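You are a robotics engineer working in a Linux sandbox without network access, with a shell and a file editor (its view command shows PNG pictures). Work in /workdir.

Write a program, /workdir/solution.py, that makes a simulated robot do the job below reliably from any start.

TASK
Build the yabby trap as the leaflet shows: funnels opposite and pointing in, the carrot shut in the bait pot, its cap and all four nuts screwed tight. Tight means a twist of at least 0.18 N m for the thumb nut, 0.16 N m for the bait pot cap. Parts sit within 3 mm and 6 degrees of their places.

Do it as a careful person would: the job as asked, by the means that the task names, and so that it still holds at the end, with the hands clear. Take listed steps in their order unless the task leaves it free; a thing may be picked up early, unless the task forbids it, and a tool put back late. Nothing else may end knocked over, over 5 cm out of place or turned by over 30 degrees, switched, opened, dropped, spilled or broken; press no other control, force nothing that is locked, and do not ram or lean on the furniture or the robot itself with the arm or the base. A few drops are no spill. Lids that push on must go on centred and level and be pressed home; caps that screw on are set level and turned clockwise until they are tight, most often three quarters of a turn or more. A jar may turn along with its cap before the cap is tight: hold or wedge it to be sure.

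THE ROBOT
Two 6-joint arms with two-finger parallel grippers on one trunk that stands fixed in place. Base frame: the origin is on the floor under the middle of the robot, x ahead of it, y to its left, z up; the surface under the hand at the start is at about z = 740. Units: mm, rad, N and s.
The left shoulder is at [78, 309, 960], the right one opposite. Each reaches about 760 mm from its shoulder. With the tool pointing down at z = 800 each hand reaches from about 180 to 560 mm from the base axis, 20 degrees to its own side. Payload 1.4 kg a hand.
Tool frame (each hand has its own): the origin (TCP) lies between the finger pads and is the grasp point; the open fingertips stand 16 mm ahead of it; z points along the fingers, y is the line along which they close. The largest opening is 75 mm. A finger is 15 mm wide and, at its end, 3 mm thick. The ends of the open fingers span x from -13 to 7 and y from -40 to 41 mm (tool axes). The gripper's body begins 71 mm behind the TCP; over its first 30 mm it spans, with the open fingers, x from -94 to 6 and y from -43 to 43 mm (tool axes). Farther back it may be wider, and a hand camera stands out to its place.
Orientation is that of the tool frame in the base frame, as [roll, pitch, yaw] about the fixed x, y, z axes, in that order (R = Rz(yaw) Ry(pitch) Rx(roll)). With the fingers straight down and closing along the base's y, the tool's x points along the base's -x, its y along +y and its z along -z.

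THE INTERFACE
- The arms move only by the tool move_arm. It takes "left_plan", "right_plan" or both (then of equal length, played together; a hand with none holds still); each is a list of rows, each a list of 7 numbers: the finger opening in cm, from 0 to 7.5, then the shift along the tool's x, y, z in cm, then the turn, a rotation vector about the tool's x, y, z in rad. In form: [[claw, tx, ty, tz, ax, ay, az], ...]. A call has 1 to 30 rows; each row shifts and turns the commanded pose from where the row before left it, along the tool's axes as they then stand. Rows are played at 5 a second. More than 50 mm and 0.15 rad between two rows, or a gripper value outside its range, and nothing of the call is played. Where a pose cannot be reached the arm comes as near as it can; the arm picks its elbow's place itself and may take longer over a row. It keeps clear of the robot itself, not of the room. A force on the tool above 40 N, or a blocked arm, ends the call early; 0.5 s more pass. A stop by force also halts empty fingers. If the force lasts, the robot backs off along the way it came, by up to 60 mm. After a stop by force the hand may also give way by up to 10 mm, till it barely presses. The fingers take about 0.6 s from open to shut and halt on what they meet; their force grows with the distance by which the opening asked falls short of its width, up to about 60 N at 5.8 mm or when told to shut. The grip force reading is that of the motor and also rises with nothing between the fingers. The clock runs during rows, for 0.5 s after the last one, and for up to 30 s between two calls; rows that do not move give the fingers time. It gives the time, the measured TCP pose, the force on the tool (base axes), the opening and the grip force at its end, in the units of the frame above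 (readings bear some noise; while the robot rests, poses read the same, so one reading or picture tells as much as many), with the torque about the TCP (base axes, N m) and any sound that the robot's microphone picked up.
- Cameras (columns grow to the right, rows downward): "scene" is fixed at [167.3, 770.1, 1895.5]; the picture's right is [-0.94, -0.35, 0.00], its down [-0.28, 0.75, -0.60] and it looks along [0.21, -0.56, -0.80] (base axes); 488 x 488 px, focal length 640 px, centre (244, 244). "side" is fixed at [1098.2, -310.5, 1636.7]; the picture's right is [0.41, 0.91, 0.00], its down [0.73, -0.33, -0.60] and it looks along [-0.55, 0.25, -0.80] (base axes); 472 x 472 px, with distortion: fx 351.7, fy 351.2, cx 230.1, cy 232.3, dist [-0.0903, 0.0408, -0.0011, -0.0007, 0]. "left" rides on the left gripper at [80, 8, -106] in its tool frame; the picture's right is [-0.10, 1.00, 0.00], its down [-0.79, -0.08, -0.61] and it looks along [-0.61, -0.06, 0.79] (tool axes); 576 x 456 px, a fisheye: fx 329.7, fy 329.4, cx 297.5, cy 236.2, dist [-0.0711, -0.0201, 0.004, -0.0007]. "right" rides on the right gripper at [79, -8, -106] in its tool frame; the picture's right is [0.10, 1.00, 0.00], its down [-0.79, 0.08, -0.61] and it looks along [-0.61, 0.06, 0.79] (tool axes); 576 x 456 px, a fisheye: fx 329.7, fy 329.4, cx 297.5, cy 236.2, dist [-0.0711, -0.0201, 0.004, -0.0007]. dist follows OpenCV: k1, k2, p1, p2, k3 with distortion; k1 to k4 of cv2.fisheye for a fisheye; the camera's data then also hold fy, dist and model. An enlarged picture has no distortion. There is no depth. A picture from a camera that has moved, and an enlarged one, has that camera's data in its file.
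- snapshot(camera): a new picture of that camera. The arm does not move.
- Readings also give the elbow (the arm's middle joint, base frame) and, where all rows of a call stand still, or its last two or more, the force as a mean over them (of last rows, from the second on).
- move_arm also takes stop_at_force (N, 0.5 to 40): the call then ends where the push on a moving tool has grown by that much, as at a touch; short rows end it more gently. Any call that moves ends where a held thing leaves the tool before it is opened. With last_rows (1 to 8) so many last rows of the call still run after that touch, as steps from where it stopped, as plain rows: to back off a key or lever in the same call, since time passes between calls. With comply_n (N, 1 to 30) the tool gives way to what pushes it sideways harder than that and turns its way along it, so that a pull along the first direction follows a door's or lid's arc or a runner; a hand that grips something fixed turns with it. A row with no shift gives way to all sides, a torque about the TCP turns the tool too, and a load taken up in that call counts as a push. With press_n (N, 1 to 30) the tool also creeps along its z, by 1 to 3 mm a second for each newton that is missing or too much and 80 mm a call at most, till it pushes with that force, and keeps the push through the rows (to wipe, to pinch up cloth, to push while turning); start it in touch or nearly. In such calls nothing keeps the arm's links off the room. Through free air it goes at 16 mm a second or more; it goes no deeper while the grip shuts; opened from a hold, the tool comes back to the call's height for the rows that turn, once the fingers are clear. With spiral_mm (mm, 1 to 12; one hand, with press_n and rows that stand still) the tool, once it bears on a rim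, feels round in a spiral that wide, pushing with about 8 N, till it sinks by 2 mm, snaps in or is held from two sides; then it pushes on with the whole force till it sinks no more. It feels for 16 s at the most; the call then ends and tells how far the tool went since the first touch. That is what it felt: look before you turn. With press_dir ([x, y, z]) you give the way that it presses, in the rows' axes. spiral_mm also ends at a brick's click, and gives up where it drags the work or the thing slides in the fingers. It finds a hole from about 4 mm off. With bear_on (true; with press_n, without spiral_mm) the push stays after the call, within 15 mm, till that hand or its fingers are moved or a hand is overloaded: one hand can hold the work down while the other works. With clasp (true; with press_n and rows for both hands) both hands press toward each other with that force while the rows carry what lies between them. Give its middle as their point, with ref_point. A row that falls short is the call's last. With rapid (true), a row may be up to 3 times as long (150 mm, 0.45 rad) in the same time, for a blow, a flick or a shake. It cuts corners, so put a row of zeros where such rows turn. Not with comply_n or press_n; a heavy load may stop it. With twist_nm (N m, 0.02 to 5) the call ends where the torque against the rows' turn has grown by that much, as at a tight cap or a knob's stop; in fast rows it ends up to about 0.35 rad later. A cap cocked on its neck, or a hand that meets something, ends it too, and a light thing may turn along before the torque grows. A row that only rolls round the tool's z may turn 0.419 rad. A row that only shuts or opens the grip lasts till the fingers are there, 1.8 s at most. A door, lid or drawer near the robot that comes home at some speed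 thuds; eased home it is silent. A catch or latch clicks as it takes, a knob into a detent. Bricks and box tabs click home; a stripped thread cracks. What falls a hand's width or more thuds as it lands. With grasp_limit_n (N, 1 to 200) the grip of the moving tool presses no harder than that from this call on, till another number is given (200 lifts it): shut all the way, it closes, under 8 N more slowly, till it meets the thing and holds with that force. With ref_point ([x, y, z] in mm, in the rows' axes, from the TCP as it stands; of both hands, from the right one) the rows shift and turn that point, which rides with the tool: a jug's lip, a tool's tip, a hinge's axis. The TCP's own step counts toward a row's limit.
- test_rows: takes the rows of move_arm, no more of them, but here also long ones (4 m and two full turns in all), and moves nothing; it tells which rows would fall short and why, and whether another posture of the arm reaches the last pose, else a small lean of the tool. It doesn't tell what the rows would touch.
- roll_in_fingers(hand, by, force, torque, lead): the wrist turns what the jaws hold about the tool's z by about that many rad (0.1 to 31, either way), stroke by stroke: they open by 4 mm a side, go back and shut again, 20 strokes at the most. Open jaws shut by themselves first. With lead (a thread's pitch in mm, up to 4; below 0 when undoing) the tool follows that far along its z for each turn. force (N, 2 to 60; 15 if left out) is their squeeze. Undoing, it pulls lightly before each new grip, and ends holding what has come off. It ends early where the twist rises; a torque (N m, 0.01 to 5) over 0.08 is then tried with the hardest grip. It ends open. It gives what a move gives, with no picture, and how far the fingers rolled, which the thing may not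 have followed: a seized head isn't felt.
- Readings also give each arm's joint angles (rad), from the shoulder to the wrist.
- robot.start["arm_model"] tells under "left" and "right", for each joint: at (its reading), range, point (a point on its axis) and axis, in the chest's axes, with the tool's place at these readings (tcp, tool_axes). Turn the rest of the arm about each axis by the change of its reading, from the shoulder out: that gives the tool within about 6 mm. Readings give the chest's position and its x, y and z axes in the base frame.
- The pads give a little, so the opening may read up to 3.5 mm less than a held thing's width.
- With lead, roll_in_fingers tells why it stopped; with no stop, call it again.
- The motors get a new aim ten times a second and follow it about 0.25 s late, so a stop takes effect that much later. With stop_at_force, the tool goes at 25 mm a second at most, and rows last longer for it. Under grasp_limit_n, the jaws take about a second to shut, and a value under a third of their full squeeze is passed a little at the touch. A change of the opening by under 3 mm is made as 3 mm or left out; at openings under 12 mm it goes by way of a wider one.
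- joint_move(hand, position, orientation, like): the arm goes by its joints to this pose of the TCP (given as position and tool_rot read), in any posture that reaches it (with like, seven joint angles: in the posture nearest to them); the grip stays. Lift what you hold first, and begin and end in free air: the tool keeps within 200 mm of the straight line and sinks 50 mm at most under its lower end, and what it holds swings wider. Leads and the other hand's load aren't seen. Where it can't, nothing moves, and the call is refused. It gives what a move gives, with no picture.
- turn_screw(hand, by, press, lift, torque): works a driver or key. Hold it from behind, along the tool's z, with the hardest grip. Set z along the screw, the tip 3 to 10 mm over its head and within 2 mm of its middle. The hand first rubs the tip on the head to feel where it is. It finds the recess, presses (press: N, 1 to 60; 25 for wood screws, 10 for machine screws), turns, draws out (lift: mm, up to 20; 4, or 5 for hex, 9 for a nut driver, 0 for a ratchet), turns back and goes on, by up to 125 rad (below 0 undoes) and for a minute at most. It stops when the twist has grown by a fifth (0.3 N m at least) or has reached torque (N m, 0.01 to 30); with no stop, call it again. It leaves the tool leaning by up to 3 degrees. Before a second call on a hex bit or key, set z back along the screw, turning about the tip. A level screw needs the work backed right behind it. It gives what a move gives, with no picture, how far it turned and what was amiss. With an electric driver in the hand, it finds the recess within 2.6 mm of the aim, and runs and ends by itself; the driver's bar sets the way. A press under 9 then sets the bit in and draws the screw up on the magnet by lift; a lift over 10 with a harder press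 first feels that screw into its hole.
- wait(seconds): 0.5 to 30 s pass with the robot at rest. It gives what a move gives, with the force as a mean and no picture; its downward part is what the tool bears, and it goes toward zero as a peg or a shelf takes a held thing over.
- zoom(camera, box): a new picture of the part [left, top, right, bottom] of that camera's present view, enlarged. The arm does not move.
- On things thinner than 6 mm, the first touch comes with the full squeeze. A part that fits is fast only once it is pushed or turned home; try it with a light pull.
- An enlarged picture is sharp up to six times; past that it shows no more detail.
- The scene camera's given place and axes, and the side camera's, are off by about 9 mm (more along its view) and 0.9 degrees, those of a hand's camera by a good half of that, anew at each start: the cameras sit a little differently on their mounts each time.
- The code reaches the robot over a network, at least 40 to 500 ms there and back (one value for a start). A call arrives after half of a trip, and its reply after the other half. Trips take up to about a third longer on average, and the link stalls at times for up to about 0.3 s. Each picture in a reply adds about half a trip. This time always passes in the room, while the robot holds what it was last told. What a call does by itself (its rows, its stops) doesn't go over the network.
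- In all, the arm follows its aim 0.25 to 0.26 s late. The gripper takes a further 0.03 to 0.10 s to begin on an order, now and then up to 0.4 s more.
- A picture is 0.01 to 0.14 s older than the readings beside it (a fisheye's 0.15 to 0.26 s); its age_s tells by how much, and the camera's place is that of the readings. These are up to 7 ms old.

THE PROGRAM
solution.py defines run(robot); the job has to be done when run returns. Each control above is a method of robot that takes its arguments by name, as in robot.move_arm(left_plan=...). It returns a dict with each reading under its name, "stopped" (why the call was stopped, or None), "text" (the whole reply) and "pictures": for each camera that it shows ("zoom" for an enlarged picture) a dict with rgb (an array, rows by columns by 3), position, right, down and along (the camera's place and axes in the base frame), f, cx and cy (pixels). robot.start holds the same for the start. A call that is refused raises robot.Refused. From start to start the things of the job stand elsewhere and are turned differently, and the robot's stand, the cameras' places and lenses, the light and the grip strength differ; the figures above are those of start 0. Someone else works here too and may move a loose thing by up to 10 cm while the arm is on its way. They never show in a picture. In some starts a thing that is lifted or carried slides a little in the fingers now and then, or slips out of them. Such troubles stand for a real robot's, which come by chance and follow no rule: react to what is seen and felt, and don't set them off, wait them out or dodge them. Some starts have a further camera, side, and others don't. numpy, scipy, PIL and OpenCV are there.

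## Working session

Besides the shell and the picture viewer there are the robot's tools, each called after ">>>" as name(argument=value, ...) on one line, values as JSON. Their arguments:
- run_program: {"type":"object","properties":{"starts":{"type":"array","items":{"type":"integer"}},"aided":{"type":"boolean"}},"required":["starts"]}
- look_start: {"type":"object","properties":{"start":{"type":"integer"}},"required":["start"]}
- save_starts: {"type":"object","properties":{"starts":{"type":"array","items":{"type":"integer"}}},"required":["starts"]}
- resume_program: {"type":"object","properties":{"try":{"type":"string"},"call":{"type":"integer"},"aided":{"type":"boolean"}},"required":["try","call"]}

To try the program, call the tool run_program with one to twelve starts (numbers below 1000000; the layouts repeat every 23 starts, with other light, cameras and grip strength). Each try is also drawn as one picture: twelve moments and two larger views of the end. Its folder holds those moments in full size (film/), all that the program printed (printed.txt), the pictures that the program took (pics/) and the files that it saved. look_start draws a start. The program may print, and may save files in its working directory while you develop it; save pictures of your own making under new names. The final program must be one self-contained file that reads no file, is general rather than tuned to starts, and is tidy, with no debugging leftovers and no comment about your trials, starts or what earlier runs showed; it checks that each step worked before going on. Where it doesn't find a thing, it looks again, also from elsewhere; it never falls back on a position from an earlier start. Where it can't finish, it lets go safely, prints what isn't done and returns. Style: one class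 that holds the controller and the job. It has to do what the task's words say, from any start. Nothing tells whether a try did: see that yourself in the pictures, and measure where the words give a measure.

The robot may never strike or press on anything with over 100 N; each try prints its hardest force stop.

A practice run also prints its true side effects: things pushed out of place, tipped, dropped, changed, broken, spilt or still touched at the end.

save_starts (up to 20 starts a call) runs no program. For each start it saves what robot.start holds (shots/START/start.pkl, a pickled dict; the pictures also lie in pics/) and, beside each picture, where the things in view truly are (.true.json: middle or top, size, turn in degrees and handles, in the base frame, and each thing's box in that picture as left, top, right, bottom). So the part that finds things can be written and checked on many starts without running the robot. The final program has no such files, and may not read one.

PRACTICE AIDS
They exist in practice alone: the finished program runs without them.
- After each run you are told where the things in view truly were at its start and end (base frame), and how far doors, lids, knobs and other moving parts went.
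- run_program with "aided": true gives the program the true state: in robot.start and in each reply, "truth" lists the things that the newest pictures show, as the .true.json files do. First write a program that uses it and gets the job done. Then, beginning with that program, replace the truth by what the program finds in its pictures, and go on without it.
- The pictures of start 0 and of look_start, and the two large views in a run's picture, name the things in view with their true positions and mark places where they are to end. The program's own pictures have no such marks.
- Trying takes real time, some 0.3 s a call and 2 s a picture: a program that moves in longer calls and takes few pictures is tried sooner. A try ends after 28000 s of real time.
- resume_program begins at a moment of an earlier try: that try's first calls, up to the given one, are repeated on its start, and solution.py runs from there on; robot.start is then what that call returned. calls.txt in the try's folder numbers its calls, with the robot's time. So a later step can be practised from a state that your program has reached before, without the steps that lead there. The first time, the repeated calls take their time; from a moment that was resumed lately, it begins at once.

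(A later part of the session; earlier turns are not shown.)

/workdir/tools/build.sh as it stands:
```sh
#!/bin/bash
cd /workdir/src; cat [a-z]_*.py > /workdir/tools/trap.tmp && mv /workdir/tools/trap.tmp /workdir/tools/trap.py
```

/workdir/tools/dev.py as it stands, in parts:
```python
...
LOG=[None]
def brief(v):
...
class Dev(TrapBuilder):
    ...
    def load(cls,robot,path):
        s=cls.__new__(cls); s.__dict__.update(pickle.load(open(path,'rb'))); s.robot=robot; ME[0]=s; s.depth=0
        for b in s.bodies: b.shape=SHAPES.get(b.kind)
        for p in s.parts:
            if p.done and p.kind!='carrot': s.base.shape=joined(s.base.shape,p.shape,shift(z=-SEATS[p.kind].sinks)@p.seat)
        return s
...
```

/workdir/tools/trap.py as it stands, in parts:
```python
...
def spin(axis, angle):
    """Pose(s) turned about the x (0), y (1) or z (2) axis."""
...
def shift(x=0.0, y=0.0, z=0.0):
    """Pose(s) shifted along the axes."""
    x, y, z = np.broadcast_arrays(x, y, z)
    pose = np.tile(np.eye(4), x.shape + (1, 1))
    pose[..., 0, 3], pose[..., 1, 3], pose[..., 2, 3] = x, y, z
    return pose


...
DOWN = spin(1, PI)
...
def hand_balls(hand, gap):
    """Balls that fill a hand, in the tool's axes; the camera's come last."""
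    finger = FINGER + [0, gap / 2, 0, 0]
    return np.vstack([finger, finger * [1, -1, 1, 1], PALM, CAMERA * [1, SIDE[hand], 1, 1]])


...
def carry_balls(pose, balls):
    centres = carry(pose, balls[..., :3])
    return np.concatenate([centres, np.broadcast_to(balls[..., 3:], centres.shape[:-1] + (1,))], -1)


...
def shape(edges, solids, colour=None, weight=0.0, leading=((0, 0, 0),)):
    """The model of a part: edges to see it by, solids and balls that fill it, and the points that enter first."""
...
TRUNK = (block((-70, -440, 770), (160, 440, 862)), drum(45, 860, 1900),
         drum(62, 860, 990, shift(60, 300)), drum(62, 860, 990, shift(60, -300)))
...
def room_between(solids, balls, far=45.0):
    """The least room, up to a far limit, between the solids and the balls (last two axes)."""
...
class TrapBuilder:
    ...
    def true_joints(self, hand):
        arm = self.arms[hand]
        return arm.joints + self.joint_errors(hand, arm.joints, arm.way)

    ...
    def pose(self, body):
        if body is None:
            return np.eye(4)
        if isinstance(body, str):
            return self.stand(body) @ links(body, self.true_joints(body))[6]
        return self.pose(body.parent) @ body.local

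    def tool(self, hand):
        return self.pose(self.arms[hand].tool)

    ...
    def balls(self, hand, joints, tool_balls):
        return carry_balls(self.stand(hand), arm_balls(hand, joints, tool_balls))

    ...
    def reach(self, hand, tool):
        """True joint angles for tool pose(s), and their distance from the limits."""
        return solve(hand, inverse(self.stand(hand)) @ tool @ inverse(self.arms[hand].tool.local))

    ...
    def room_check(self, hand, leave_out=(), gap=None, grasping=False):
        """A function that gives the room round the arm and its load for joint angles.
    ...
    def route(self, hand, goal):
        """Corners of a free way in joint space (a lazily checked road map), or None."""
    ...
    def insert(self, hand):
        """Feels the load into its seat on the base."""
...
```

```bash
cd /workdir; cat src/a_geometry.py
```

```text
"""Builds the yabby trap with two soft arms and the cameras on their hands.

One Kalman filter holds the errors of both arms, the mounts of the cameras and the place of
every part; it is fed by fitting edge models of the parts to pictures.  The base is drawn into
the reach of both arms.  Each part is then picked, measured in the hand, felt into its seat and
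checked in a picture.  Lengths are in mm, angles in rad, forces in N.
"""
import itertools
import math
import re
from types import SimpleNamespace

import cv2
import numpy as np
from scipy.optimize import linear_sum_assignment
from scipy.sparse.csgraph import dijkstra

PI = math.pi
TABLE = 740.0


# ------------------------------------------------------------------ rigid motions

def spin(axis, angle):
    """Pose(s) turned about the x (0), y (1) or z (2) axis."""
    angle = np.asarray(angle, float)
    pose = np.tile(np.eye(4), angle.shape + (1, 1))
    i, j = (axis + 1) % 3, (axis + 2) % 3
    pose[..., i, i] = pose[..., j, j] = np.cos(angle)
    pose[..., j, i] = np.sin(angle)
    pose[..., i, j] = -np.sin(angle)
    return pose


def shift(x=0.0, y=0.0, z=0.0):
    """Pose(s) shifted along the axes."""
    x, y, z = np.broadcast_arrays(x, y, z)
    pose = np.tile(np.eye(4), x.shape + (1, 1))
    pose[..., 0, 3], pose[..., 1, 3], pose[..., 2, 3] = x, y, z
    return pose


def inverse(pose):
    return np.linalg.inv(pose)


def motion(vector):
    """The pose of a rotation vector and a shift."""
    pose = shift(*vector[3:])
    pose[:3, :3] = cv2.Rodrigues(np.array(vector[:3], float))[0]
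    return pose


def twist(pose):
    """The rotation vector and the shift of a pose."""
    turn = pose[:3, :3]
    axis = np.array([turn[2, 1] - turn[1, 2], turn[0, 2] - turn[2, 0], turn[1, 0] - turn[0, 1]]) / 2
    sine = np.linalg.norm(axis)
    angle = math.atan2(sine, (np.trace(turn) - 1) / 2)
    axis = axis * angle / max(sine, 1e-12) if angle < 3 else cv2.Rodrigues(turn)[0].ravel()
    return np.r_[axis, pose[:3, 3]]


def adjoint(pose):
    """Carries a twist from a body's own axes into those that its pose is given in."""
    turn = pose[:3, :3]
    return np.block([[turn, np.zeros((3, 3))], [np.cross(pose[:3, 3], turn.T).T, turn]])


def carry(pose, points):
    """Points given in a body's axes, in the axes that its pose(s) is given in."""
    return np.asarray(points, float) @ np.swapaxes(pose[..., :3, :3], -1, -2) + pose[..., None, :3, 3]


def heading(pose):
    return math.atan2(pose[1, 0], pose[0, 0])


def wrap(angle, period=2 * PI):
    return (angle + period / 2) % period - period / 2


def length(vectors):
    return np.sqrt((np.asarray(vectors) ** 2).sum(-1))


def on_table(x, y, yaw=0.0):
    return shift(x, y, TABLE) @ spin(2, yaw)


def between(start, goal, steps, braking=1):
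    """Poses on the straight way to a goal; with a braking over 1 they close up toward it."""
    turn, way = twist(inverse(start) @ goal)[:3], goal[:3, 3] - start[:3, 3]
    return np.array([shift(*(way * part)) @ start @ motion(np.r_[turn * part, 0, 0, 0])
                     for part in 1 - np.linspace(1, 0, steps + 1)[1:] ** braking])


# ------------------------------------------------------------------ the arms

SIDE = {"left": 1, "right": -1}
OTHER = {"left": "right", "right": "left"}
DOWN = spin(1, PI)
UPPER_ARM, FOREARM, FOREARM_BEND = 264.0, math.hypot(245, 60), math.atan2(60, 245)
FLANGE_TO_TOOL = np.array([44.0, 0.0, 166.3])
LOWEST = np.array([-2.583, -1.536, FOREARM_BEND + 0.15, -1.536, 0.035, -2.059])
HIGHEST = np.array([3.019, 2.059, 3.054, 1.536, 3.107, 2.059])
STIFFNESS = np.array([80.0, 80.0, 80.0, 10.0, 10.0, 10.0]) * 1000
FRICTION_LAG = np.array([5.0, 10.5, 5.0, 5.0, 6.0, 5.5]) / 1000
LEVERS = np.array([450, 450, 350, 220, 170, 110])
PLAY = 0.0011
# Typical values and spreads of a joint's offset, play, flex by torque, and backlash by way and by load.
JOINT_ERRORS = np.array([[0] * 6, [0] * 6, [0, 0.7, 1, 6, 3, 0], [-2.3, -0.5, -0.3, 0, -0.7, -0.4],
                         [0, 0, 0, 1, 0.7, 0]]) / 1000
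JOINT_SPREADS = np.array([[16] * 6, [PLAY * 1000] * 6, [0.01, 0.7, 1, 4, 4, 0.01], [1.2] + [0.5] * 5,
                          [0.01, 0.01, 0.01, 1, 1, 0.01]]) / 1000
LINK_WEIGHTS = ((1, (0, 0, 130), 15.0), (2, (-50, 0, 120), 10.0), (3, (0, 0, 40), 4.5),
                (4, (0, 0, 20), 4.0), (5, (0, 0, 70), 7.5))


def links(hand, joints):
    """Poses of the six links and of the tool."""
    side, q = SIDE[hand], np.moveaxis(np.asarray(joints, float), -1, 0)
    steps = (shift(60, 300 * side, 960) @ spin(2, -side * q[0]), shift(20) @ spin(1, q[1]),
             shift(z=UPPER_ARM) @ spin(1, q[2]), shift(-60, 0, 245) @ spin(1, q[3]),
             shift(z=74) @ spin(0, side * (PI / 2 - q[4])), spin(2, -side * q[5]), shift(*FLANGE_TO_TOOL))
    return list(itertools.accumulate(steps, np.matmul))


def solve(hand, tool):
    """Joint angles for tool pose(s), and how far they stay inside their limits."""
    side, turn = SIDE[hand], tool[..., :3, :3]
    wrist = tool[..., :3, 3] - turn @ FLANGE_TO_TOOL - [60, 300 * side, 960]
    bearing = np.arctan2(wrist[..., 1], wrist[..., 0])
    local = spin(2, -bearing)[..., :3, :3] @ turn
    pitch = wrap(np.arctan2(local[..., 0, 2], local[..., 2, 2]) - 2.5) + 2.5
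    lean = -np.arcsin(np.clip(local[..., 1, 2], -1, 1))
    rest = (spin(0, -lean) @ spin(1, -pitch))[..., :3, :3] @ local
    roll = np.arctan2(rest[..., 1, 0], rest[..., 0, 0])
    out = length(wrist[..., :2]) - 20 - 74 * np.sin(pitch)
    up = wrist[..., 2] - 74 * np.cos(pitch)
    cosine = (out ** 2 + up ** 2 - UPPER_ARM ** 2 - FOREARM ** 2) / (2 * UPPER_ARM * FOREARM)
    bend = np.arccos(np.clip(cosine, -1, 1))
    shoulder = np.arctan2(out, up) - np.arctan2(FOREARM * np.sin(bend), UPPER_ARM + FOREARM * np.cos(bend))
    elbow = bend + FOREARM_BEND
    joints = np.stack([-side * bearing, shoulder, elbow, pitch - shoulder - elbow,
                       PI / 2 - side * lean, -side * roll], -1)
    return joints, np.minimum(joints - LOWEST, HIGHEST - joints).min(-1)


def strain(joints):
    """The cost of a rolled wrist and of a stretched elbow, with which the arm would swing."""
    return 0.1 * np.abs(joints[..., 5]) + 4 * np.maximum(1 - joints[..., 2], 0) ** 2


def out_from(hand, pose):
    """How far pose(s) lie from the upright axis of a shoulder."""
    return length(pose[..., :2, 3] - [60, 300 * SIDE[hand]])


def joint_twists(hand, frames):
    """Column by column, the twist that each joint gives to the tool, in the room's axes."""
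    side = SIDE[hand]
    axes = np.stack([sign * frame[..., :3, k] for frame, k, sign in
                     zip(frames, (2, 1, 1, 1, 0, 2), (-side, 1, 1, 1, -side, -side))], -1)
    points = np.stack([frame[..., :3, 3] for frame in frames[:6]], -1)
    return np.concatenate([axes, np.cross(points, axes, axis=-2)], -2)


def point_rates(twists, point):
    """How a point moves with each of the twists (3 rows)."""
    return np.cross(twists[..., :3, :], point[..., None], axis=-2) + twists[..., 3:, :]


def own_weight(hand, frames):
    """The torque of the arm's weight on each joint, in N m."""
    twists, torque = joint_twists(hand, frames), 0.0
    for link, centre, weight in LINK_WEIGHTS:
        rising = point_rates(twists, carry(frames[link], [centre])[..., 0, :])[..., 2, :]
        torque = torque - weight * rising * (np.arange(6) <= link)
    return torque / 1000


def chain(start, end, radius, spacing=None):
    """Balls (x, y, z, radius) along a line."""
    count = int(length(np.subtract(end, start)) / (spacing or radius)) + 2
    return np.c_[np.linspace(start, end, count), np.full(count, radius)]


FINGER_Z = np.array([14.9, 5.0, -12.0, -25.0, -40.0, -52.0, -62.0])
FINGER_THICKNESS = np.array([1.75, 3.44, 6.34, 11.63, 17.79, 22.43, 22.71])


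def finger_balls():
    """Balls that fill the finger on the tool's +y side when the hand is shut."""
    rows = [[(x, 0.4, 14.8, 1.2) for x in (-5, 6.8)]]
    for z, radius, back in ((12.5, 2.2, -8), (8, 2.5, -13), (3, 2.9, -18), (-3, 3.3, -24), (-10, 4, -31),
                            (-18, 5.5, -40), (-28, 8, -53), (-40, 11, -76), (-54, 13, -104)):
        rows.append(chain((8 - radius, radius - 0.6, z), (back + radius, radius - 0.6, z), radius, 2.4 * radius))
    return np.vstack(rows)


FINGER = finger_balls()
PALM = np.vstack([chain((x, -38, -86), (x, 38, -86), 17, 26) for x in (-10, -33, -56, -79)]
                 + [chain((-44, 0, -115), (-44, 0, -190), 34)])
CAMERA = np.vstack([chain((x, 0, z), (x, 16, z), 8, 17) for x, z in ((88, -108), (95, -117), (86, -124))]
                   + [chain((76, 8, -120), (-10, 0, -133), 8, 16)])
ARM = ((1, chain((0, 0, 150), (0, 0, 264), 48)), (2, chain((-45, 0, 0), (-60, 0, 245), 46)),
       (3, np.array([[-45.0, 0, 74, 42], [0, 0, 74, 40]])))


def hand_balls(hand, gap):
    """Balls that fill a hand, in the tool's axes; the camera's come last."""
    finger = FINGER + [0, gap / 2, 0, 0]
    return np.vstack([finger, finger * [1, -1, 1, 1], PALM, CAMERA * [1, SIDE[hand], 1, 1]])


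def rough_hand_balls(hand, gap):
    """A few large balls that hold a hand."""
    return np.array([[0, 0, 4, gap / 2 + 14], [-15, 0, -25, gap / 2 + 24], [-25, 0, -72, gap / 2 + 38],
                     [-75, 0, -72, gap / 2 + 38], [-44, 0, -140, 42], [-44, 0, -190, 40],
                     [88, 8 * SIDE[hand], -116, 22], [50, 0, -125, 20], [15, 0, -130, 20]])


def carry_balls(pose, balls):
    centres = carry(pose, balls[..., :3])
    return np.concatenate([centres, np.broadcast_to(balls[..., 3:], centres.shape[:-1] + (1,))], -1)


def arm_balls(hand, joints, tool_balls):
    frames = links(hand, joints)
    return np.concatenate([carry_balls(frames[link], balls) for link, balls in ARM + ((6, tool_balls),)], -2)


# ------------------------------------------------------------------ shapes of the parts

SLABS = np.array([[1, 0, 0], [0, 1, 0], [0, 0, 1], [0.7071, 0.7071, 0], [0.7071, -0.7071, 0]])
ROD_SPAN, ROD_TOP, POST_HEIGHT, WALL_LENGTH, WALL_HEIGHT = 112.0, 142.0, 112.0, 210.0, 105.0
POT_TOP, SOCKET_FLOOR, SOCKET_DEPTH, RIM_THICKNESS, GRIP_HEIGHT = 46.2, 10.0, 6.0, 6.5, 36.0
POST_TOP = SOCKET_FLOOR + POST_HEIGHT
QUARTERS = spin(2, np.arange(4) * PI / 2)
CORNERS = QUARTERS @ shift(ROD_SPAN, ROD_SPAN)
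SLOTS = QUARTERS @ shift(0, -ROD_SPAN, 16)
RACK_SLOTS = shift(0, np.array([-79.0, -25.0, 29.0, 83.0]), 8) @ spin(0, 0.04)


def block(low, high, pose=np.eye(4)):
    """A solid: its pose, and its half widths across the five SLABS."""
    half = np.subtract(high, low) / 2
    return pose @ shift(*np.add(low, half)), np.r_[half, [(half[0] + half[1]) * 0.7071] * 2]


def drum(radius, bottom, top, pose=np.eye(4)):
    return pose @ shift(z=(bottom + top) / 2), np.array([radius, radius, (top - bottom) / 2, radius, radius])


def circle(radius, count=24):
    angles = np.arange(count) * 2 * PI / count
    return np.c_[np.cos(angles), np.sin(angles)] * radius * (1 + (PI / count) ** 2 / 3)


def rectangle(half_x, half_y=None):
    return np.array([[1, 1], [-1, 1], [-1, -1], [1, -1]]) * [half_x, half_y or half_x]


def prism(outline, bottom, top, pose=np.eye(4), creases="", parts="tbv"):
    """Edges of a prism whose outline has the material on its left.

    An edge is five rows: its two ends, the normals of its two faces, and whether it also shows
    between two lit faces.  The letters name the top, the bottom and the upright edges.
    """
    edges, count = [], len(outline)
    along = np.roll(outline, -1, 0) - outline
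    normals = np.c_[along[:, 1], -along[:, 0], np.zeros(count)] / length(along)[:, None]
    for i in range(count):
        here, there = outline[i], outline[(i + 1) % count]
        for part, start, end, face in (("t", (*here, top), (*there, top), (0, 0, 1)),
                                       ("b", (*here, bottom), (*there, bottom), (0, 0, -1)),
                                       ("v", (*here, bottom), (*here, top), normals[i - 1])):
            hollow = part == "v" and np.cross(normals[i - 1], normals[i])[2] < 0
            if part in parts and not hollow:
                edges.append([*carry(pose, [start, end]), pose[:3, :3] @ normals[i], pose[:3, :3] @ face,
                              [part in creases] * 3])
    return edges


def shape(edges, solids, colour=None, weight=0.0, leading=((0, 0, 0),)):
    """The model of a part: edges to see it by, solids and balls that fill it, and the points that enter first."""
    balls = []
    for pose, half in solids:
        radius = min(max(half[:3].min(), 7.0), 14.0)
        axes = [np.linspace(-span, span, int(span / radius + 1.9)) for span in np.maximum(half[:3] - radius, 0)]
        centres = carry(pose, list(itertools.product(*axes)))
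        balls.append(np.c_[centres, np.full(len(centres), radius)])
    return SimpleNamespace(edges=np.array(edges, float), solids=solids, colour=colour, weight=weight,
                           leading=np.array(leading, float),
                           balls=np.vstack(balls) if balls else np.zeros((0, 4)))


def joined(whole, part, pose):
    """A shape with another one added at a pose."""
    edges = part.edges.copy()
    edges[:, :2], edges[:, 2:4] = carry(pose, edges[:, :2]), edges[:, 2:4] @ pose[:3, :3].T
    solids = whole.solids + [(pose @ solid, half) for solid, half in part.solids]
    return shape(np.vstack([whole.edges, edges]), solids)


def base_shape():
    edges = (prism(rectangle(127), 0, 16, creases="t") + prism(rectangle(100)[::-1], 6, 16, creases="t", parts="t")
             + prism(circle(21.6), 22, POT_TOP, parts="tv")
             + prism(circle(17.6)[::-1], 6, POT_TOP, creases="t", parts="t"))
    solids = [drum(21.6, 0, POT_TOP), block((-100, -100, 0), (100, 100, 6))]
    for quarter, corner in zip(QUARTERS, CORNERS):
        edges += prism(circle(3, 12), 22, ROD_TOP - 1, corner, parts="v")
        edges += prism(circle(2, 8), 0, ROD_TOP, corner, creases="t", parts="t")
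        solids += [block((100, -127, 0), (127, 127, 16), quarter), drum(3, 16, ROD_TOP, corner)]
    return shape(edges, solids)


def post_shape():
    face = [(11, -2.5, 0), (6, -2.5, 0), (6, 2.5, 0), (11, 2.5, 0), (11, 11, 0)]
    outline = carry(QUARTERS, face).reshape(-1, 3)[:, :2]
    edges = (prism(outline, 0, POST_HEIGHT, creases="tb")
             + prism(rectangle(3.5)[::-1], 0, POST_HEIGHT, creases="tb", parts="tb"))
    return shape(edges, [block((-11, -11, 0), (11, 11, POST_HEIGHT))], weight=1.0)


def wall_shape(funnel):
    solids = [block((-WALL_LENGTH / 2, -2, 0), (WALL_LENGTH / 2, 2, WALL_HEIGHT))]
    if funnel:
        solids.append(drum(35, 0, 20, shift(z=WALL_HEIGHT / 2) @ spin(0, -PI / 2)))
    return shape(prism(rectangle(WALL_LENGTH / 2, 1.75), 0, WALL_HEIGHT), solids, "green", 0.5,
                 [(end * WALL_LENGTH / 2, 0, 0) for end in (-1, 1)])


def rack_shape():
    """The rack, which is seen by the four walls that stand in it."""
    edges = [edge for slot in RACK_SLOTS for edge in prism(rectangle(WALL_LENGTH / 2, 1.75), 0, WALL_HEIGHT, slot)]
    solids = [block((-85, -102, 0), (85, 106, 8))] + [block((x, -95, 8), (x + 20, 99, 28)) for x in (-82, 62)]
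    return shape(edges, solids, "green")


def rim_shape():
    along_x = shift(z=GRIP_HEIGHT) @ spin(1, PI / 2)
    edges = prism(rectangle(125), 0, RIM_THICKNESS) + prism(rectangle(99)[::-1], 0, RIM_THICKNESS)
    solids = [drum(13, -28, 28, along_x), drum(3, -108, 108, along_x)]
    for quarter in QUARTERS:
        solids.append(block((99, -125, 0), (125, 125, RIM_THICKNESS), quarter))
    solids += [drum(4, RIM_THICKNESS, GRIP_HEIGHT, shift(x)) for x in (-109, 109)]
    return shape(edges, solids, None, 2.0, CORNERS[:, :3, 3])


def leaflet_shape():
    """A board of the size A3 that leans back on its foot."""
    lean = spin(1, PI / 6)
    return shape(prism(rectangle(1, 210), 0, 297, lean),
                 [block((-1, -210, 0), (3, 210, 297), lean), block((0, -210, 0), (190, 210, 1))])


def lathe(profile, pose=np.eye(4), count=36):
    """Outline edges of a convex body turned from (radius, height) pairs that rise."""
    profile = np.array([(0, profile[0][1]), *profile, (0, profile[-1][1])], float)
    slope = np.diff(profile, axis=0)
    normals = np.c_[slope[:, 1], np.zeros(len(slope)), -slope[:, 0]] / length(slope)[:, None]
    corners = np.c_[profile[:, 0] * (1 + (PI / count) ** 2 / 3), np.zeros(len(profile)), profile[:, 1]]
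    edges, none = [], np.zeros(3)
    for k in range(count):
        before, here, middle, there = pose @ spin(2, (k + np.array([-0.5, 0, 0.5, 1])) * 2 * PI / count)
        points, faces = carry(here, corners), normals @ middle[:3, :3].T
        for i in range(1, len(profile) - 1):
            edges.append([points[i], carry(there, corners)[i], faces[i - 1], faces[i], none])
            if i < len(profile) - 2:
                edges.append([points[i], points[i + 1], before[:3, :3] @ normals[i], faces[i], none])
    return edges


def round_shape(profile, colour, weight):
    radius, height = np.max(profile, 0)
    return shape(lathe(profile), [drum(radius, 0, height)], colour, weight)


def fingers_shape(gap):
    """The outlines of the two fingers as the hand's own camera sees them."""
    edges = []
    for side in (-1, 1):
        outer = np.c_[7.87 + (16 - FINGER_Z) * 0.011, gap / 2 + FINGER_THICKNESS, FINGER_Z]
        inner = np.array([[-50, gap / 2 + 1.94, -33.2], [-5.36, gap / 2 - 0.81, 14.9], [7.87, gap / 2 - 0.81, 14.9]])
        for line, outward in ((outer, side), (inner, -side)):
            line = line * [1, side, 1]
            edges += [[start, end, (-1, outward * 0.01, 1), (1, 0, -1), (1, 1, 1)] for start, end in zip(line, line[1:])]
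    return shape(edges, [])


SHAPES = {"base": base_shape(), "post": post_shape(), "mesh wall": wall_shape(False),
          "funnel wall": wall_shape(True), "rack": rack_shape(), "rim": rim_shape(), "leaflet": leaflet_shape(),
          "fingers": fingers_shape(75),
          "nut": round_shape(((13.1, 2.4), (13.1, 12.4)), "brass", 0.4),
          "cap": round_shape(((25.9, 0), (25.9, 22.7), (24.2, 24.4)), "orange", 0.2),
          "carrot": round_shape(((13.0, 0), (14.6, 9.4), (14.5, 47.5), (13.6, 48.6)), "orange", 0.3)}
KIT = {"base": 1, "rack": 1, "leaflet": 1, "rim": 1, "cap": 1, "carrot": 1, "nut": 4, "post": 4,
       "mesh wall": 2, "funnel wall": 2}
ROUND = ("nut", "cap", "carrot")
# Radius and half height of the parts that can topple, and the tilts from which they fall back upright.
TOPPLING = {"nut": (13.1, 6.2, (0, 0.35, 0.7)), "cap": (25.9, 12.2, (0, 0.35, 0.6)),
            "carrot": (14.5, 24.3, (0, 0.17)), "post": (11.0, POST_HEIGHT / 2, (0,))}
TRUNK = (block((-70, -440, 770), (160, 440, 862)), drum(45, 860, 1900),
         drum(62, 860, 990, shift(60, 300)), drum(62, 860, 990, shift(60, -300)))
SQUARE = block((-127, -127, 0), (127, 127, ROD_TOP))
LAYER = block((-200, -900, TABLE), (1000, 900, TABLE + ROD_TOP))


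def tilted(kind, tilt):
    """The pose of a part that touches the table at a tilt, with its middle over the origin."""
    radius, middle, _ = TOPPLING.get(kind, (0, 0, ()))
    return shift(z=radius * abs(math.sin(tilt)) + middle * abs(math.cos(tilt))) @ spin(1, tilt) @ shift(z=-middle)


def room_between(solids, balls, far=45.0):
    """The least room, up to a far limit, between the solids and the balls (last two axes)."""
    flat = balls.reshape(-1, 4)
    room = np.full(len(flat), far)
    for pose, half in solids:
        extent = np.abs(pose[:3, :3]) @ half[:3] + far
        near = np.flatnonzero(flat[:, 2] - flat[:, 3] < pose[2, 3] + extent[2])
        for axis in (1, 0):
            near = near[np.abs(flat[near, axis] - pose[axis, 3]) - flat[near, 3] < extent[axis]]
        if len(near):
            beyond = np.abs((flat[near, :3] - pose[:3, 3]) @ (pose[:3, :3] @ SLABS.T)) - half
            distance = np.maximum(length(np.maximum(beyond[:, :3], 0)), beyond.max(1))
            room[near] = np.minimum(room[near], distance - flat[near, 3])
    return room.reshape(balls.shape[:-1]).min(-1)


def room_to_balls(others, balls):
    """The least room between two sets of balls; the second may have further leading axes."""
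    square = ((balls[..., :3] ** 2).sum(-1)[..., None] - 2 * balls[..., :3] @ others[:, :3].T
              + (others[:, :3] ** 2).sum(-1))
    return (np.sqrt(np.maximum(square, 0)) - others[:, 3] - balls[..., 3:]).min((-1, -2))


def hidden(points, solids, balls):
    """Which points (camera axes) lie behind the solids or the balls."""
    distance = length(points)
    rays = points / distance[:, None]
    depth = rays @ balls[:, :3].T
    aside = length(balls[:, :3]) ** 2 - depth ** 2
    covered = ((aside < balls[:, 3] ** 2) & (depth > 0) & (depth < distance[:, None] + balls[:, 3] / 2)).any(1)
    for pose, half in solids:
        normals = pose[:3, :3] @ SLABS.T
        inner = half - 0.4
        if half[3] == half[0]:
            inner = inner * [0.92, 0.92, 1, 0.92, 0.92]
        rate, middle = rays @ normals + 1e-9, pose[:3, 3] @ normals
        first, second = (middle - inner) / rate, (middle + inner) / rate
        enter, leave = np.minimum(first, second).max(1), np.maximum(first, second).min(1)
        covered |= (enter < leave) & (leave > 0) & (enter < distance)
    return covered


# ------------------------------------------------------------------ how the parts are held and where they go

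PAD = np.array([[1.0, 0.0, 9.0]])
BACK_OFF = 60.0
UPRIGHT_REACH = 438.0
SLIDE = (0.01, 0.03, 0.01, 1.0, 0.1, 2.0)  # sigmas of a part's creep in the fingers
NUDGE = (0, 0, 0.002, 0.5, 0.5, 0)  # sigmas of the base's creep on the table
STRAY = (0.001, 0.001, 0.002, 0.4, 0.4, 0.15)  # sigmas of what the filter may miss about a standing part
ON_ROD = (0.004, 0.004, 0.26, 0.5, 0.5, 3.5)  # sigmas of a post that may not be in its socket
RACKED = (0.04, 0.002, 0.006, 2, 1.5, 0.7)  # sigmas of a wall's place in its slot of the rack
ALL_ROUND, BOTH_WAYS = np.arange(24) * PI / 12, (0, PI)
TILTS = np.radians([0, 10, 20, 30, 37, 44, 50])
WALL_PINCH = WALL_HEIGHT - 9


def grasps(points, yaws, tilts, best_tilt=None, leans=(0.0,)):
    """Tool poses in a part's axes that put the pads on one of the points (x, z, cost), and their costs."""
    rows = np.array([(*point, yaw, tilt, lean) for point in points for yaw in yaws for tilt in tilts for lean in leans])
    x, z, cost, yaw, tilt, lean = rows.T
    poses = spin(2, yaw) @ shift(x, 0, z) @ spin(0, lean) @ spin(1, -tilt) @ DOWN @ shift(*-PAD[0])
    return poses, cost + 2 * lean ** 2 + (0 if best_tilt is None else 2 * (tilt - best_tilt) ** 2)


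def hold(grasp_set, width, opening, lift, squeeze=200, clear_of=()):
    """A way to hold a part: the grasps, the fingers' gap on it and before it, and how far it is first lifted."""
    poses, costs = grasp_set
    hands = np.vstack([hand_balls(hand, opening) for hand in SIDE])
    room = np.min([room_between(clear_of, carry_balls(poses @ shift(z=-back), hands)) for back in (0, 30, 60)], 0)
    return SimpleNamespace(grasps=poses[room > 6], costs=(costs + 3 / room)[room > 6], width=width, opening=opening,
                           lift=lift, squeeze=squeeze)


def by_the_tips(usual):
    """A hold with the part nearer to the ends of the fingers, which reaches a little farther."""
    return SimpleNamespace(**dict(vars(usual), grasps=usual.grasps @ shift(4.5, 0, -5.4)))


def seats(places, height, yaws, contact, sinks=0.0):
    """Place by place, the poses on the base at which a part is let go.

    With them go the height at which it first touches and how far it sinks afterwards.
    """
    poses = (places @ shift(z=height))[:, None] @ spin(2, np.array(yaws, float))
    return SimpleNamespace(places=poses, contact=contact, rise=contact + 25 - poses[0, 0, 2, 3], sinks=sinks)


WALL_HOLD = hold(grasps([(x, WALL_PINCH, abs(x) / 80) for x in (0, -25, 25, -50, -70)], BOTH_WAYS, TILTS[:6], 0.35),
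                 3, 26, 45)
HOLDS = {"nut": hold(grasps([(0, 10, 0), (0, 12.2, 0.3)], ALL_ROUND, TILTS, 0), 24, 48, 35),
         "cap": hold(grasps([(0, 17, 0)], ALL_ROUND, TILTS, 0), 51, 75, 35),
         "upright cap": hold(grasps([(0, 17, 0)], ALL_ROUND, [0], 0), 51, 75, 35),
         "carrot": hold(grasps([(0, 45, 0)], ALL_ROUND, TILTS, 0), 28, 54, 35, 20),
         "post": hold(grasps([(0, 80, 0), (0, 95, 0.2), (0, 105, 0.5)], ALL_ROUND[::6], np.r_[TILTS, 0.98, 1.08], 0.45),
                      22, 48, 30),
         "mesh wall": WALL_HOLD, "funnel wall": WALL_HOLD,
         "give wall": hold(grasps([(-70, WALL_PINCH, 0)], BOTH_WAYS, TILTS[4:5], 0), 3, 26, 45),
         "take wall": hold(grasps([(-50, WALL_PINCH, 0)], BOTH_WAYS, TILTS[5:6], 0), 3, 30, 0),
         "rim": hold(grasps([(x, GRIP_HEIGHT, abs(x) / 60) for x in (0, -10)], BOTH_WAYS, TILTS[:6], 0.2,
                            np.radians(np.arange(-50, 51, 10))), 25, 48, 30),
         "wire": hold(grasps([(x, GRIP_HEIGHT - 1, 0) for x in (-60, -80)], BOTH_WAYS, TILTS, 0.5), 5, 34, 0),
         "base": hold(grasps([(0, 36, 0)], ALL_ROUND, TILTS, 0.5), 43, 75, 0, clear_of=SHAPES["base"].solids[1:])}
ANY_TILT = np.radians(np.arange(-177.5, 180, 5))
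RIGHTING = {kind: hold(grasps([(0, z, 0) for z in heights], BOTH_WAYS, ANY_TILT), HOLDS[kind].width,
                       HOLDS[kind].opening, 35, HOLDS[kind].squeeze)
            for kind, heights in (("nut", (3, 7.4, 10)), ("cap", (8, 17)), ("carrot", (35,)), ("post", (80,)))}
MIDDLE = np.eye(4)[None]
# In the leaflet's order.  The rim's handle runs along the funnel walls.
SEATS = {"carrot": seats(MIDDLE, 20, ALL_ROUND, POT_TOP), "cap": seats(MIDDLE, 45.2, ALL_ROUND, POT_TOP, 7.2),
         "post": seats(CORNERS, SOCKET_FLOOR, ALL_ROUND[::6], ROD_TOP),
         "mesh wall": seats(SLOTS[1::2], 0, BOTH_WAYS, POST_TOP), "funnel wall": seats(SLOTS[::2], 0, [0], POST_TOP),
         "rim": seats(MIDDLE, POST_TOP, BOTH_WAYS, ROD_TOP), "nut": seats(CORNERS, 135.5, ALL_ROUND, ROD_TOP, 5.5)}
THREADS = {"nut": SimpleNamespace(pitch=1.0, tight=360.0, grasp=grasps([(0, 11.5, 0)], [0], [0], 0)[0][0]),
           "cap": SimpleNamespace(pitch=4.0, tight=280.0, grasp=grasps([(0, 17, 0)], [0], [0], 0)[0][0])}
```

```bash
cd /workdir; cat tools/dev.py; cat tools/full.py; cat tools/mockall.sh; cat /tmp/u7.py
```

```text
"""development wrapper: logging, overlays, truth"""
import sys,os,pickle,time,copy,functools,traceback
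import trap
trap.cv2.setNumThreads(1)
from trap import *
np.set_printoptions(precision=1,suppress=True,linewidth=220)
KIND={'yabby trap base':'base','corner post':'post','mesh wall':'mesh wall','funnel wall':'funnel wall','carrot chunk':'carrot','top rim':'rim','thumb nut':'nut','bait pot cap':'cap'}
def overlay(picture,fit,s=1):
    im=np.ascontiguousarray(picture['rgb']).copy()
    if s!=1: im=cv2.resize(im,None,fx=s,fy=s,interpolation=cv2.INTER_CUBIC)
    if fit is not None:
        for u,a in zip(fit.pixels,fit.agrees):
            cv2.circle(im,(int((u[0]+.5)*s*8-4),int((u[1]+.5)*s*8-4)),10,(0,255,0) if a>.4 else (255,0,255),-1,cv2.LINE_AA,3)
    return im
_fit=trap.fit_edges
LAST={}
def logged_fit(picture,model,expected,spread,scenery):
    t=time.process_time(); fit=_fit(picture,model,expected,spread,scenery); LAST.update(fit=fit,expected=expected,spread=spread,scenery=scenery,t=time.process_time()-t); return fit
trap.fit_edges=logged_fit
LOG=[None]
def brief(v):
    if isinstance(v,Body): return v.kind+'@%d,%d'%tuple(ME[0].pose(v)[:2,3])
    if isinstance(v,np.ndarray):
        if v.shape==(4,4): return 'P(%.0f %.0f %.0f y%.0f t%.0f)'%(*v[:3,3],np.degrees(heading(v)),np.degrees(np.arccos(min(1,abs(v[2,2])))))
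        return str(v.ravel()) if v.size<=12 else 'A%s'%(v.shape,)
    if isinstance(v,SimpleNamespace):
        if hasattr(v,'grasp'): return 'choice(%s tilt %.0f at %s goal %s cost %.2f)'%(v.hand,np.degrees(np.arccos(-v.grasp[2,2])),v.grasp[:3,3],brief(getattr(v,'goal',None)),getattr(v,'cost',0))
        return 'ns'
    if isinstance(v,(list,tuple)): return '['+' '.join(map(brief,v))+']'
    if isinstance(v,float): return '%.2f'%v
    if callable(v): return v.__name__
    return str(v)
ME=[None]
class Dev(TrapBuilder):
    nfit=0; ncall=0; dump=True; depth=0; saving=True; check=True
    def __init__(s,robot):
        ME[0]=s; super().__init__(robot)
    def log(s,*a):
        if LOG[0] is None: LOG[0]=open('log.txt','w',buffering=1)
        print('%4d %4.0f'%(s.ncall,s.reply['time']),' '*s.depth,*a,file=LOG[0])
    def call(s,control,**k):
        s.ncall+=1; r=super().call(control,**k)
        if r: s.log('STOPPED',control,r)
        extra=[l for l in s.reply['text'].split('\n') if l and not l.startswith(('left','right','chest','time'))]
        extra=[l for l in extra if not l.startswith(('stops so far','stopped in'))]+[l for l in s.reply['text'].split('\n') if 'reach' in l and l not in extra]
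        if extra: s.log('TEXT',*extra)
        return r
    def picture(s,camera,box=None):
        s.ncall+=1; p=super().picture(camera,box); p['n']=s.ncall; return p
    def match(s,picture,body):
        fit=super().match(picture,body); s.nfit+=1
        txt='none' if fit is None else 'match %.2f level %.2f n %d surprise %.1f stout %.1f move %s'%(fit.match,fit.level_match,fit.points,fit.surprise,fit.stout,twist(inverse(LAST['expected'])@fit.pose)*[57.3,57.3,57.3,1,1,1])
        s.log('fit %d %s %s %s%s'%(s.nfit,picture['camera'],body.kind,txt,' LOW' if fit is not None and (fit.match<.45 or fit.surprise>6) else ''))
        if s.dump:
            os.makedirs('fits',exist_ok=True); h=picture['camera']; n=picture.get('n',0)
            if not os.path.exists('fits/p%d%s.pkl'%(n,h)):
                pic={k:v for k,v in picture.items() if k not in('features','rgb')}; pic['jpg']=cv2.imencode('.jpg',np.ascontiguousarray(picture['rgb']),[1,93,cv2.IMWRITE_JPEG_SAMPLING_FACTOR,cv2.IMWRITE_JPEG_SAMPLING_FACTOR_444])[1]
                pickle.dump(pic,open('fits/p%d%s.pkl'%(n,h),'wb'))
            pickle.dump(dict(pic='p%d%s'%(n,h),kind=body.kind,built=[(p.kind,p.seat) for p in s.parts if p.done],camera=s.pose(s.cameras[h]),world=s.pose(body),**LAST),open('fits/%d.pkl'%s.nfit,'wb'))
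        return fit
    def show(s,h,tag=''):
        a=s.arms[h]; r=s.reply
        s.log(tag,h[0],'tcp',s.tool(h)[:3,3],'lag',np.round((a.aim-a.joints)*1000).astype(int),'F',r[h+'_force'],'T',r[h+'_ft_torque'],'gap',r[h+'_finger_gap'],r[h+'_grip_force'])
    def follow(s,hand,path,*a,**k):
        r=super().follow(hand,path,*a,**k)
        if not k.get('free',True): s.show(hand,'pushed miss %s'%(links(hand,s.true_joints(hand))[6]-links(hand,np.array(path)[-1])[6])[:3,3])
        return r
    def grip(s,hand,claw,*a,**k):
        r=super().grip(hand,claw,*a,**k); s.show(hand,'grip %.0f'%claw); return r
    def survey(s):
        if s.table_depth is None: super().survey()
    def persist(s,step,*a):
        r=super().persist(step,*a)
        if s.saving: s.save('s%d'%s.ncall)
        return r
    def state(s):
        for h,a in s.arms.items(): s.log(h,'root',twist(shift(-60,-300*SIDE[h],-960)@s.pose(a.root))*[1e3,1e3,1e3,1,1,1],'off',a.errors[0]*1000,'flex',a.errors[2]*1000,'back',a.errors[3]*1000,'sag',a.sag*1000,'tool',twist(a.tool.local)*[1e3,1e3,1e3,1,1,1],'mount',twist(inverse(a.mount)@s.cameras[h].local)*[1e3,1e3,1e3,1,1,1])
    def beliefs(s):
        out=[]
        for p in s.parts:
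            e=p.shape.edges[:,:2].reshape(-1,3); c=carry(s.pose(p),[(e.min(0)+e.max(0))/2])[0]
            out.append((p.kind,p.known,c.tolist(),float(np.degrees(heading(s.pose(p))))))
        return out
    def save(s,name='state'):
        d={k:v for k,v in s.__dict__.items() if k not in('robot',)}; d['reply']={k:v for k,v in s.reply.items() if k!='pictures'}
        d['lenses']={c:{k:v for k,v in p.items() if k!='features'} for c,p in s.lenses.items()}; d['beliefs_']=s.beliefs()
        pickle.dump(d,open(name+'.pkl','wb')); s.log('SAVED',name); s.state()
    @classmethod
    def load(cls,robot,path):
        s=cls.__new__(cls); s.__dict__.update(pickle.load(open(path,'rb'))); s.robot=robot; ME[0]=s; s.depth=0
        for b in s.bodies: b.shape=SHAPES.get(b.kind)
        for p in s.parts:
            if p.done and p.kind!='carrot': s.base.shape=joined(s.base.shape,p.shape,shift(z=-SEATS[p.kind].sinks)@p.seat)
        return s
def wrap_method(name):
    def method(s,*a,**k):
        s.log('>',name,*map(brief,a),*['%s=%s'%(n,brief(v)) for n,v in k.items()]); s.depth+=1; t=time.process_time()
        try: r=getattr(super(Dev,s),name)(*a,**k)
        except Setback as e:
            s.depth-=1; s.log('<',name,'SETBACK',e); raise
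        s.depth-=1; t=time.process_time()-t
        if r is not None or t>3: s.log('<',name,brief(r),'cpu %.0f'%t if t>3 else '')
        return r
    method.__name__=name; setattr(Dev,name,method)
for name in 'look look_out search confirm calibrate rest go view take release put_down set_aside plan_haul haul hand_over wiggle aim_at lower insert stands_twist screw height_over_seat place_base draw_rim_nearer fetch mount recover put_away recheck lose tap_in rock_in turn_over press_again'.split():
    if hasattr(TrapBuilder,name): wrap_method(name)
def load_fit(run,n):
    d=pickle.load(open(f'{run}/fits/{n}.pkl','rb'))
    if isinstance(d['pic'],str): d['pic']=pickle.load(open(f"{run}/fits/{d['pic']}.pkl",'rb'))
    d['pic']['rgb']=cv2.imdecode(d['pic']['jpg'],1); return d
import sys; sys.path.insert(0,'/workdir/tools')
from dev import *
def run(robot):
    s=Dev(robot); s.build(); print(s.ncall, 'calls', round(s.reply['time']), 's; cpu', round(time.process_time()))
#!/bin/bash
cd /workdir; tools/build.sh; export OMP_NUM_THREADS=1 OPENBLAS_NUM_THREADS=1
python3 tools/mock0.py 0 1 2 3 4 5 6 7 8 9 10 > /tmp/ma.txt 2>&1 &  python3 tools/mock0.py 11 12 13 14 15 16 17 18 19 20 21 22 > /tmp/mb.txt 2>&1; wait
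cat /tmp/ma.txt /tmp/mb.txt | uniq | grep -v "hand_over funnel.*P(200 30\|trap is built\|draw_rim" | sed 's/ 740 y/ y/; s/ t0)//; s/set_aside//; s/ -> P(/>/; s/calls.*//' | tr -s ' \n' ' ' | sed 's/LAYOUT/\n/g'
import sys; sys.path.insert(0,'/workdir/tools')
from dev import *
ims=[]
for a in sys.argv[3:]:
    r,n=a.split(':'); import glob; run=glob.glob('/workdir/runs/*start'+r)[-1] if '_' not in r else '/workdir/runs/'+r
    d=load_fit(run,n); f=d['fit']; im=overlay(d['pic'],f,2)
    if f is not None:
        lo,hi=f.pixels.min(0)*2,f.pixels.max(0)*2; side=int(max(hi-lo)*1.25+30); c=(lo+hi)/2
        M=np.array([[1,0,side/2-c[0]],[0,1,side/2-c[1]]]); im=cv2.warpAffine(im,M,(side,side))
    S=int(sys.argv[2]); im=cv2.resize(im,(S,S),interpolation=cv2.INTER_AREA); cv2.putText(im,a+(' %.2f'%f.match if f else ''),(5,18),0,.55,(255,255,0),2); ims.append(im)
c=int(sys.argv[1])
while len(ims)%c: ims.append(ims[0]*0)
cv2.imwrite('/workdir/v/z.png',np.vstack([np.hstack(ims[i:i+c]) for i in range(0,len(ims),c)])[...,::-1])
```

```bash
cd /workdir; awk '$1>=105 && $1<=135' runs/041_start327/log.txt | cut -c1-200 | grep -v " fit " | head -60
```

```text
 105  161    pushed miss [ 2.1 -0.7 -0. ] l tcp [391.1  42.2 783.2] lag [ 26   1  27 103 -70   6] F [8.7, 0.1, 0.0] T [-0.25, -0.21, 0.05] gap 42.6 50.2
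 106  163    pushed miss [ 0.1 -1.5  0.2] l tcp [375.2  33.4 783.4] lag [ 33  -1  18  61 -87  27] F [6.7, 1.2, 1.1] T [0.09, -0.07, 0.11] gap 42.6 50.1
 108  165    pushed miss [-1.  -2.3  0.6] l tcp [360.   25.2 783.5] lag [ 28  -1  18  40 -96   7] F [6.6, 1.9, 2.5] T [0.03, 0.02, 0.21] gap 42.6 50.4
 109  166    pushed miss [-0.8 -2.1  0.4] l tcp [346.4  17.5 783.3] lag [ 30  -2  15  39 -83  27] F [7.6, 1.6, 2.9] T [0.05, 0.09, -0.09] gap 42.6 50.1
 111  168    pushed miss [-1.3 -2.6  0.5] l tcp [332.2   9.  783.3] lag [ 27  -2  13  33 -86  23] F [6.4, 0.9, 0.1] T [0.07, 0.04, 0.04] gap 42.6 50.4
 112  170    pushed miss [-2.  -2.3  0.3] l tcp [317.6   1.4 783. ] lag [ 25  -2  10  35 -79  26] F [3.6, 7.0, 8.1] T [-0.31, -0.04, -0.24] gap 42.6 49.7
 112  170    > release left
 113  171     pushed miss [1.3 1.2 0. ] l tcp [318.9   2.6 783.1] lag [ 1  4 -2 -3 -9  1] F [-0.3, 0.4, 1.1] T [-0.12, -0.04, 0.02] gap 42.6 49.4
 114  172     grip 75 l tcp [318.9   2.4 783.2] lag [ 1  4 -1 -4 -9  0] F [0.0, 1.0, 0.4] T [0.03, 0.01, 0.01] gap 74.6 0.1
 115  174     TEXT left hand out of reach, approached as far as the arm can: row 4 (row 4: the arm would meet the robot's body; short by 3.0 mm and 0.0 rad)
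 116  174   < haul None cpu 5
 116  174  < place_base None cpu 5
 116  174  SAVED s116
 116  174  left root [ -2.5 -19.7  -0.1   1.9   0.1   0.2] off [ 1.6  6.7  2.5  0.6 14.5 -7.7] flex [0.  0.7 0.9 4.9 4.4 0. ] back [-2.3 -0.6 -0.3  0.  -0.8 -0.3] sag [-0.5  4.3 -2.1 -3.9 -0.5 -0.9] t
 116  174  right root [ -2.1 -16.1  -0.1   0.7   0.4   2. ] off [  3.9   0.8   9.7 -19.8  -2.2 -10.6] flex [0.  0.5 0.8 7.4 3.6 0. ] back [-2.  -0.5 -0.1 -0.1 -1.1 -0.5] sag [-0.2 -6.8  4.  -2.4 -3.5 
 116  174  > mount carrot
 116  174   > fetch carrot
 116  174    > recheck
 118  174     > search
 118  174    > take carrot@409,-456 choice(right tilt 0 at [ 0.9 -0.5 54. ] goal P(324 -1 760 y75 t0) cost 0.72)
 118  174     > go right P(411 -457 854 y150 t0) P(411 -457 824 y150 t0) P(411 -457 794 y150 t0) P(411 -457 829 y150 t0)
 124  184     grip 0 r tcp [ 410.6 -457.2  793.3] lag [-2  5  2 -2  0  1] F [0.1, 0.4, 2.3] T [-0.06, 0.03, 0.0] gap 27.7 18.1
 125  186   < fetch carrot@409,-455 
 125  186   > insert right
 125  186    > go right P(324 -1 864 y-134 t0) P(324 -1 839 y-134 t0) P(324 -1 813 y-134 t0)
 125  186     > rest left
 126  187     < rest False 
 127  192     STOPPED move_arm stopped in row 20 (left hand): the force on the tool passed its limit at 40 N (the readings are from after the stop); the commanded pose is now the measured one
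 127  192    < go SETBACK the right arm was stopped on its way
 127  192   < insert SETBACK the right arm was stopped on its way
 127  192  < mount SETBACK the right arm was stopped on its way
 127  192  > recover
 128  193   TEXT left hand out of reach, approached as far as the arm can: row 1 (row 1: the arm would meet the robot's body; short by 16.0 mm and 0.035 rad)
 128  193   > search
 128  193  > mount carrot
 128  193   > insert right
 128  193    > go right P(324 -1 864 y-134 t0) P(324 -1 839 y-134 t0) P(324 -1 813 y-134 t0)
 128  193     > rest left
 129  193     < rest False 
 131  196    > aim_at right P(324 -1 798 y76 t0) [right]
 133  196    < aim_at True 
 135  201    > aim_at right P(324 -1 786 y76 t0) [right]
```

```bash
cd /workdir; grep -n "SETBACK\|STOPPED\|TEXT\|> mount\|> lose" runs/041_start330/log.txt | cut -c1-200 | head -40
```

```text
476: 135  160  < search SETBACK the post is nowhere to be seen
842: 267  372  > mount carrot
909: 289  404  > mount cap
974: 318  468   < screw SETBACK the fingers missed the cap
975: 318  468  < mount SETBACK the fingers missed the cap
978: 318  468  > mount cap
1012: 328  488    > lose cap@322,4 is not seen in its seat
1014: 328  488   < height_over_seat SETBACK the cap is not seen in its seat
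1015: 328  488  < mount SETBACK the cap is not seen in its seat
1039: 334  493  > mount cap
1218: 481  863   < screw SETBACK the fingers missed the cap
1219: 481  863  < mount SETBACK the fingers missed the cap
1222: 481  863  > mount cap
1260: 492  891    > lose cap@322,4 is not seen in its seat
1262: 492  891   < height_over_seat SETBACK the cap is not seen in its seat
1263: 492  891  < mount SETBACK the cap is not seen in its seat
1335: 511  921  > mount cap
1362: 513  921     < turn_over SETBACK the cap has toppled where it cannot be righted
1363: 513  921    < recheck SETBACK the cap has toppled where it cannot be righted
1364: 513  921   < fetch SETBACK the cap has toppled where it cannot be righted
1365: 513  921  < mount SETBACK the cap has toppled where it cannot be righted
1368: 513  921  > mount cap
1395: 515  921     < turn_over SETBACK the cap has toppled where it cannot be righted
1396: 515  921    < recheck SETBACK the cap has toppled where it cannot be righted
1397: 515  921   < fetch SETBACK the cap has toppled where it cannot be righted
1398: 515  921  < mount SETBACK the cap has toppled where it cannot be righted
1401: 515  921  > mount cap
1428: 517  921     < turn_over SETBACK the cap has toppled where it cannot be righted
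1429: 517  921    < recheck SETBACK the cap has toppled where it cannot be righted
1430: 517  921   < fetch SETBACK the cap has toppled where it cannot be righted
1431: 517  921  < mount SETBACK the cap has toppled where it cannot be righted
1434: 517  921  > mount cap
1461: 519  921     < turn_over SETBACK the cap has toppled where it cannot be righted
1462: 519  921    < recheck SETBACK the cap has toppled where it cannot be righted
1463: 519  921   < fetch SETBACK the cap has toppled where it cannot be righted
1464: 519  921  < mount SETBACK the cap has toppled where it cannot be righted
```

```bash
cd /workdir; tools/build.sh; cat > /tmp/w1.py <<'E'
import sys; sys.path.insert(0,'/workdir/tools')
from dev import *
import dev; dev.LOG[0]=sys.stdout
s=Dev.load(None,'/workdir/runs/041_start327/s116.pkl')
h='left'; q=s.true_joints(h); print(q, brief(s.tool(h)), s.arms[h].gap)
room=s.room_check(h); print('room',room(q))
own=s.balls(h,q,carry_balls(s.arms[h].tool.local,hand_balls(h,75)))
print('trunk',[room_between([t],own) for t in TRUNK],'base',room_between([(s.pose(s.base)@a,b) for a,b in s.base.shape.solids],own))
for p in s.parts: print(p.kind,p.known,room_between([(s.pose(p)@a,b) for a,b in p.shape.solids],own),end='; ')
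g=shift(255,390,1010)@spin(1,-.15)@DOWN
print([s.route(h,s.reach(h,g)[0]) is not None for _ in range(3)])
for z in (10,20,40,60,80): print(z,room(s.reach(h,shift(z=z)@s.tool(h))[0]),s.reach(h,shift(z=z)@s.tool(h))[1])
E
python3 /tmp/w1.py; grep -n "take base" runs/041_start327/log.txt
```

```text
[ 0.9  0.2  2.4 -0.1  1.7  0.3] P(294 19 820 y144 t39) 74.6
room 6.536056406009653
trunk [np.float64(7.17035756815153), np.float64(45.0), np.float64(45.0), np.float64(45.0)] base 6.536056406009653
base True 6.536056406009653; rack True 45.0; leaflet True 45.0; rim True 45.0; cap True 45.0; carrot True 45.0; nut True 45.0; nut True 45.0; nut True 45.0; nut True 45.0; post True 45.0; post True 45.0; post True 45.0; post True 45.0; mesh wall True 45.0; mesh wall True 45.0; funnel wall True 45.0; funnel wall True 45.0; [False, False, False]
10 6.535110291528426 0.6819202699395466
20 6.5341641770471455 0.6976403380232017
40 8.07353278206358 0.7338065718877282
60 22.54553273020496 0.775990936708161
80 41.06832644645596 0.8238774999714558
304:  94  143    > take base@602,52 choice(left tilt 37 at [-4.   2.3 43.8] goal P(325 0 740 y-0 t0) cost 0.85)
```

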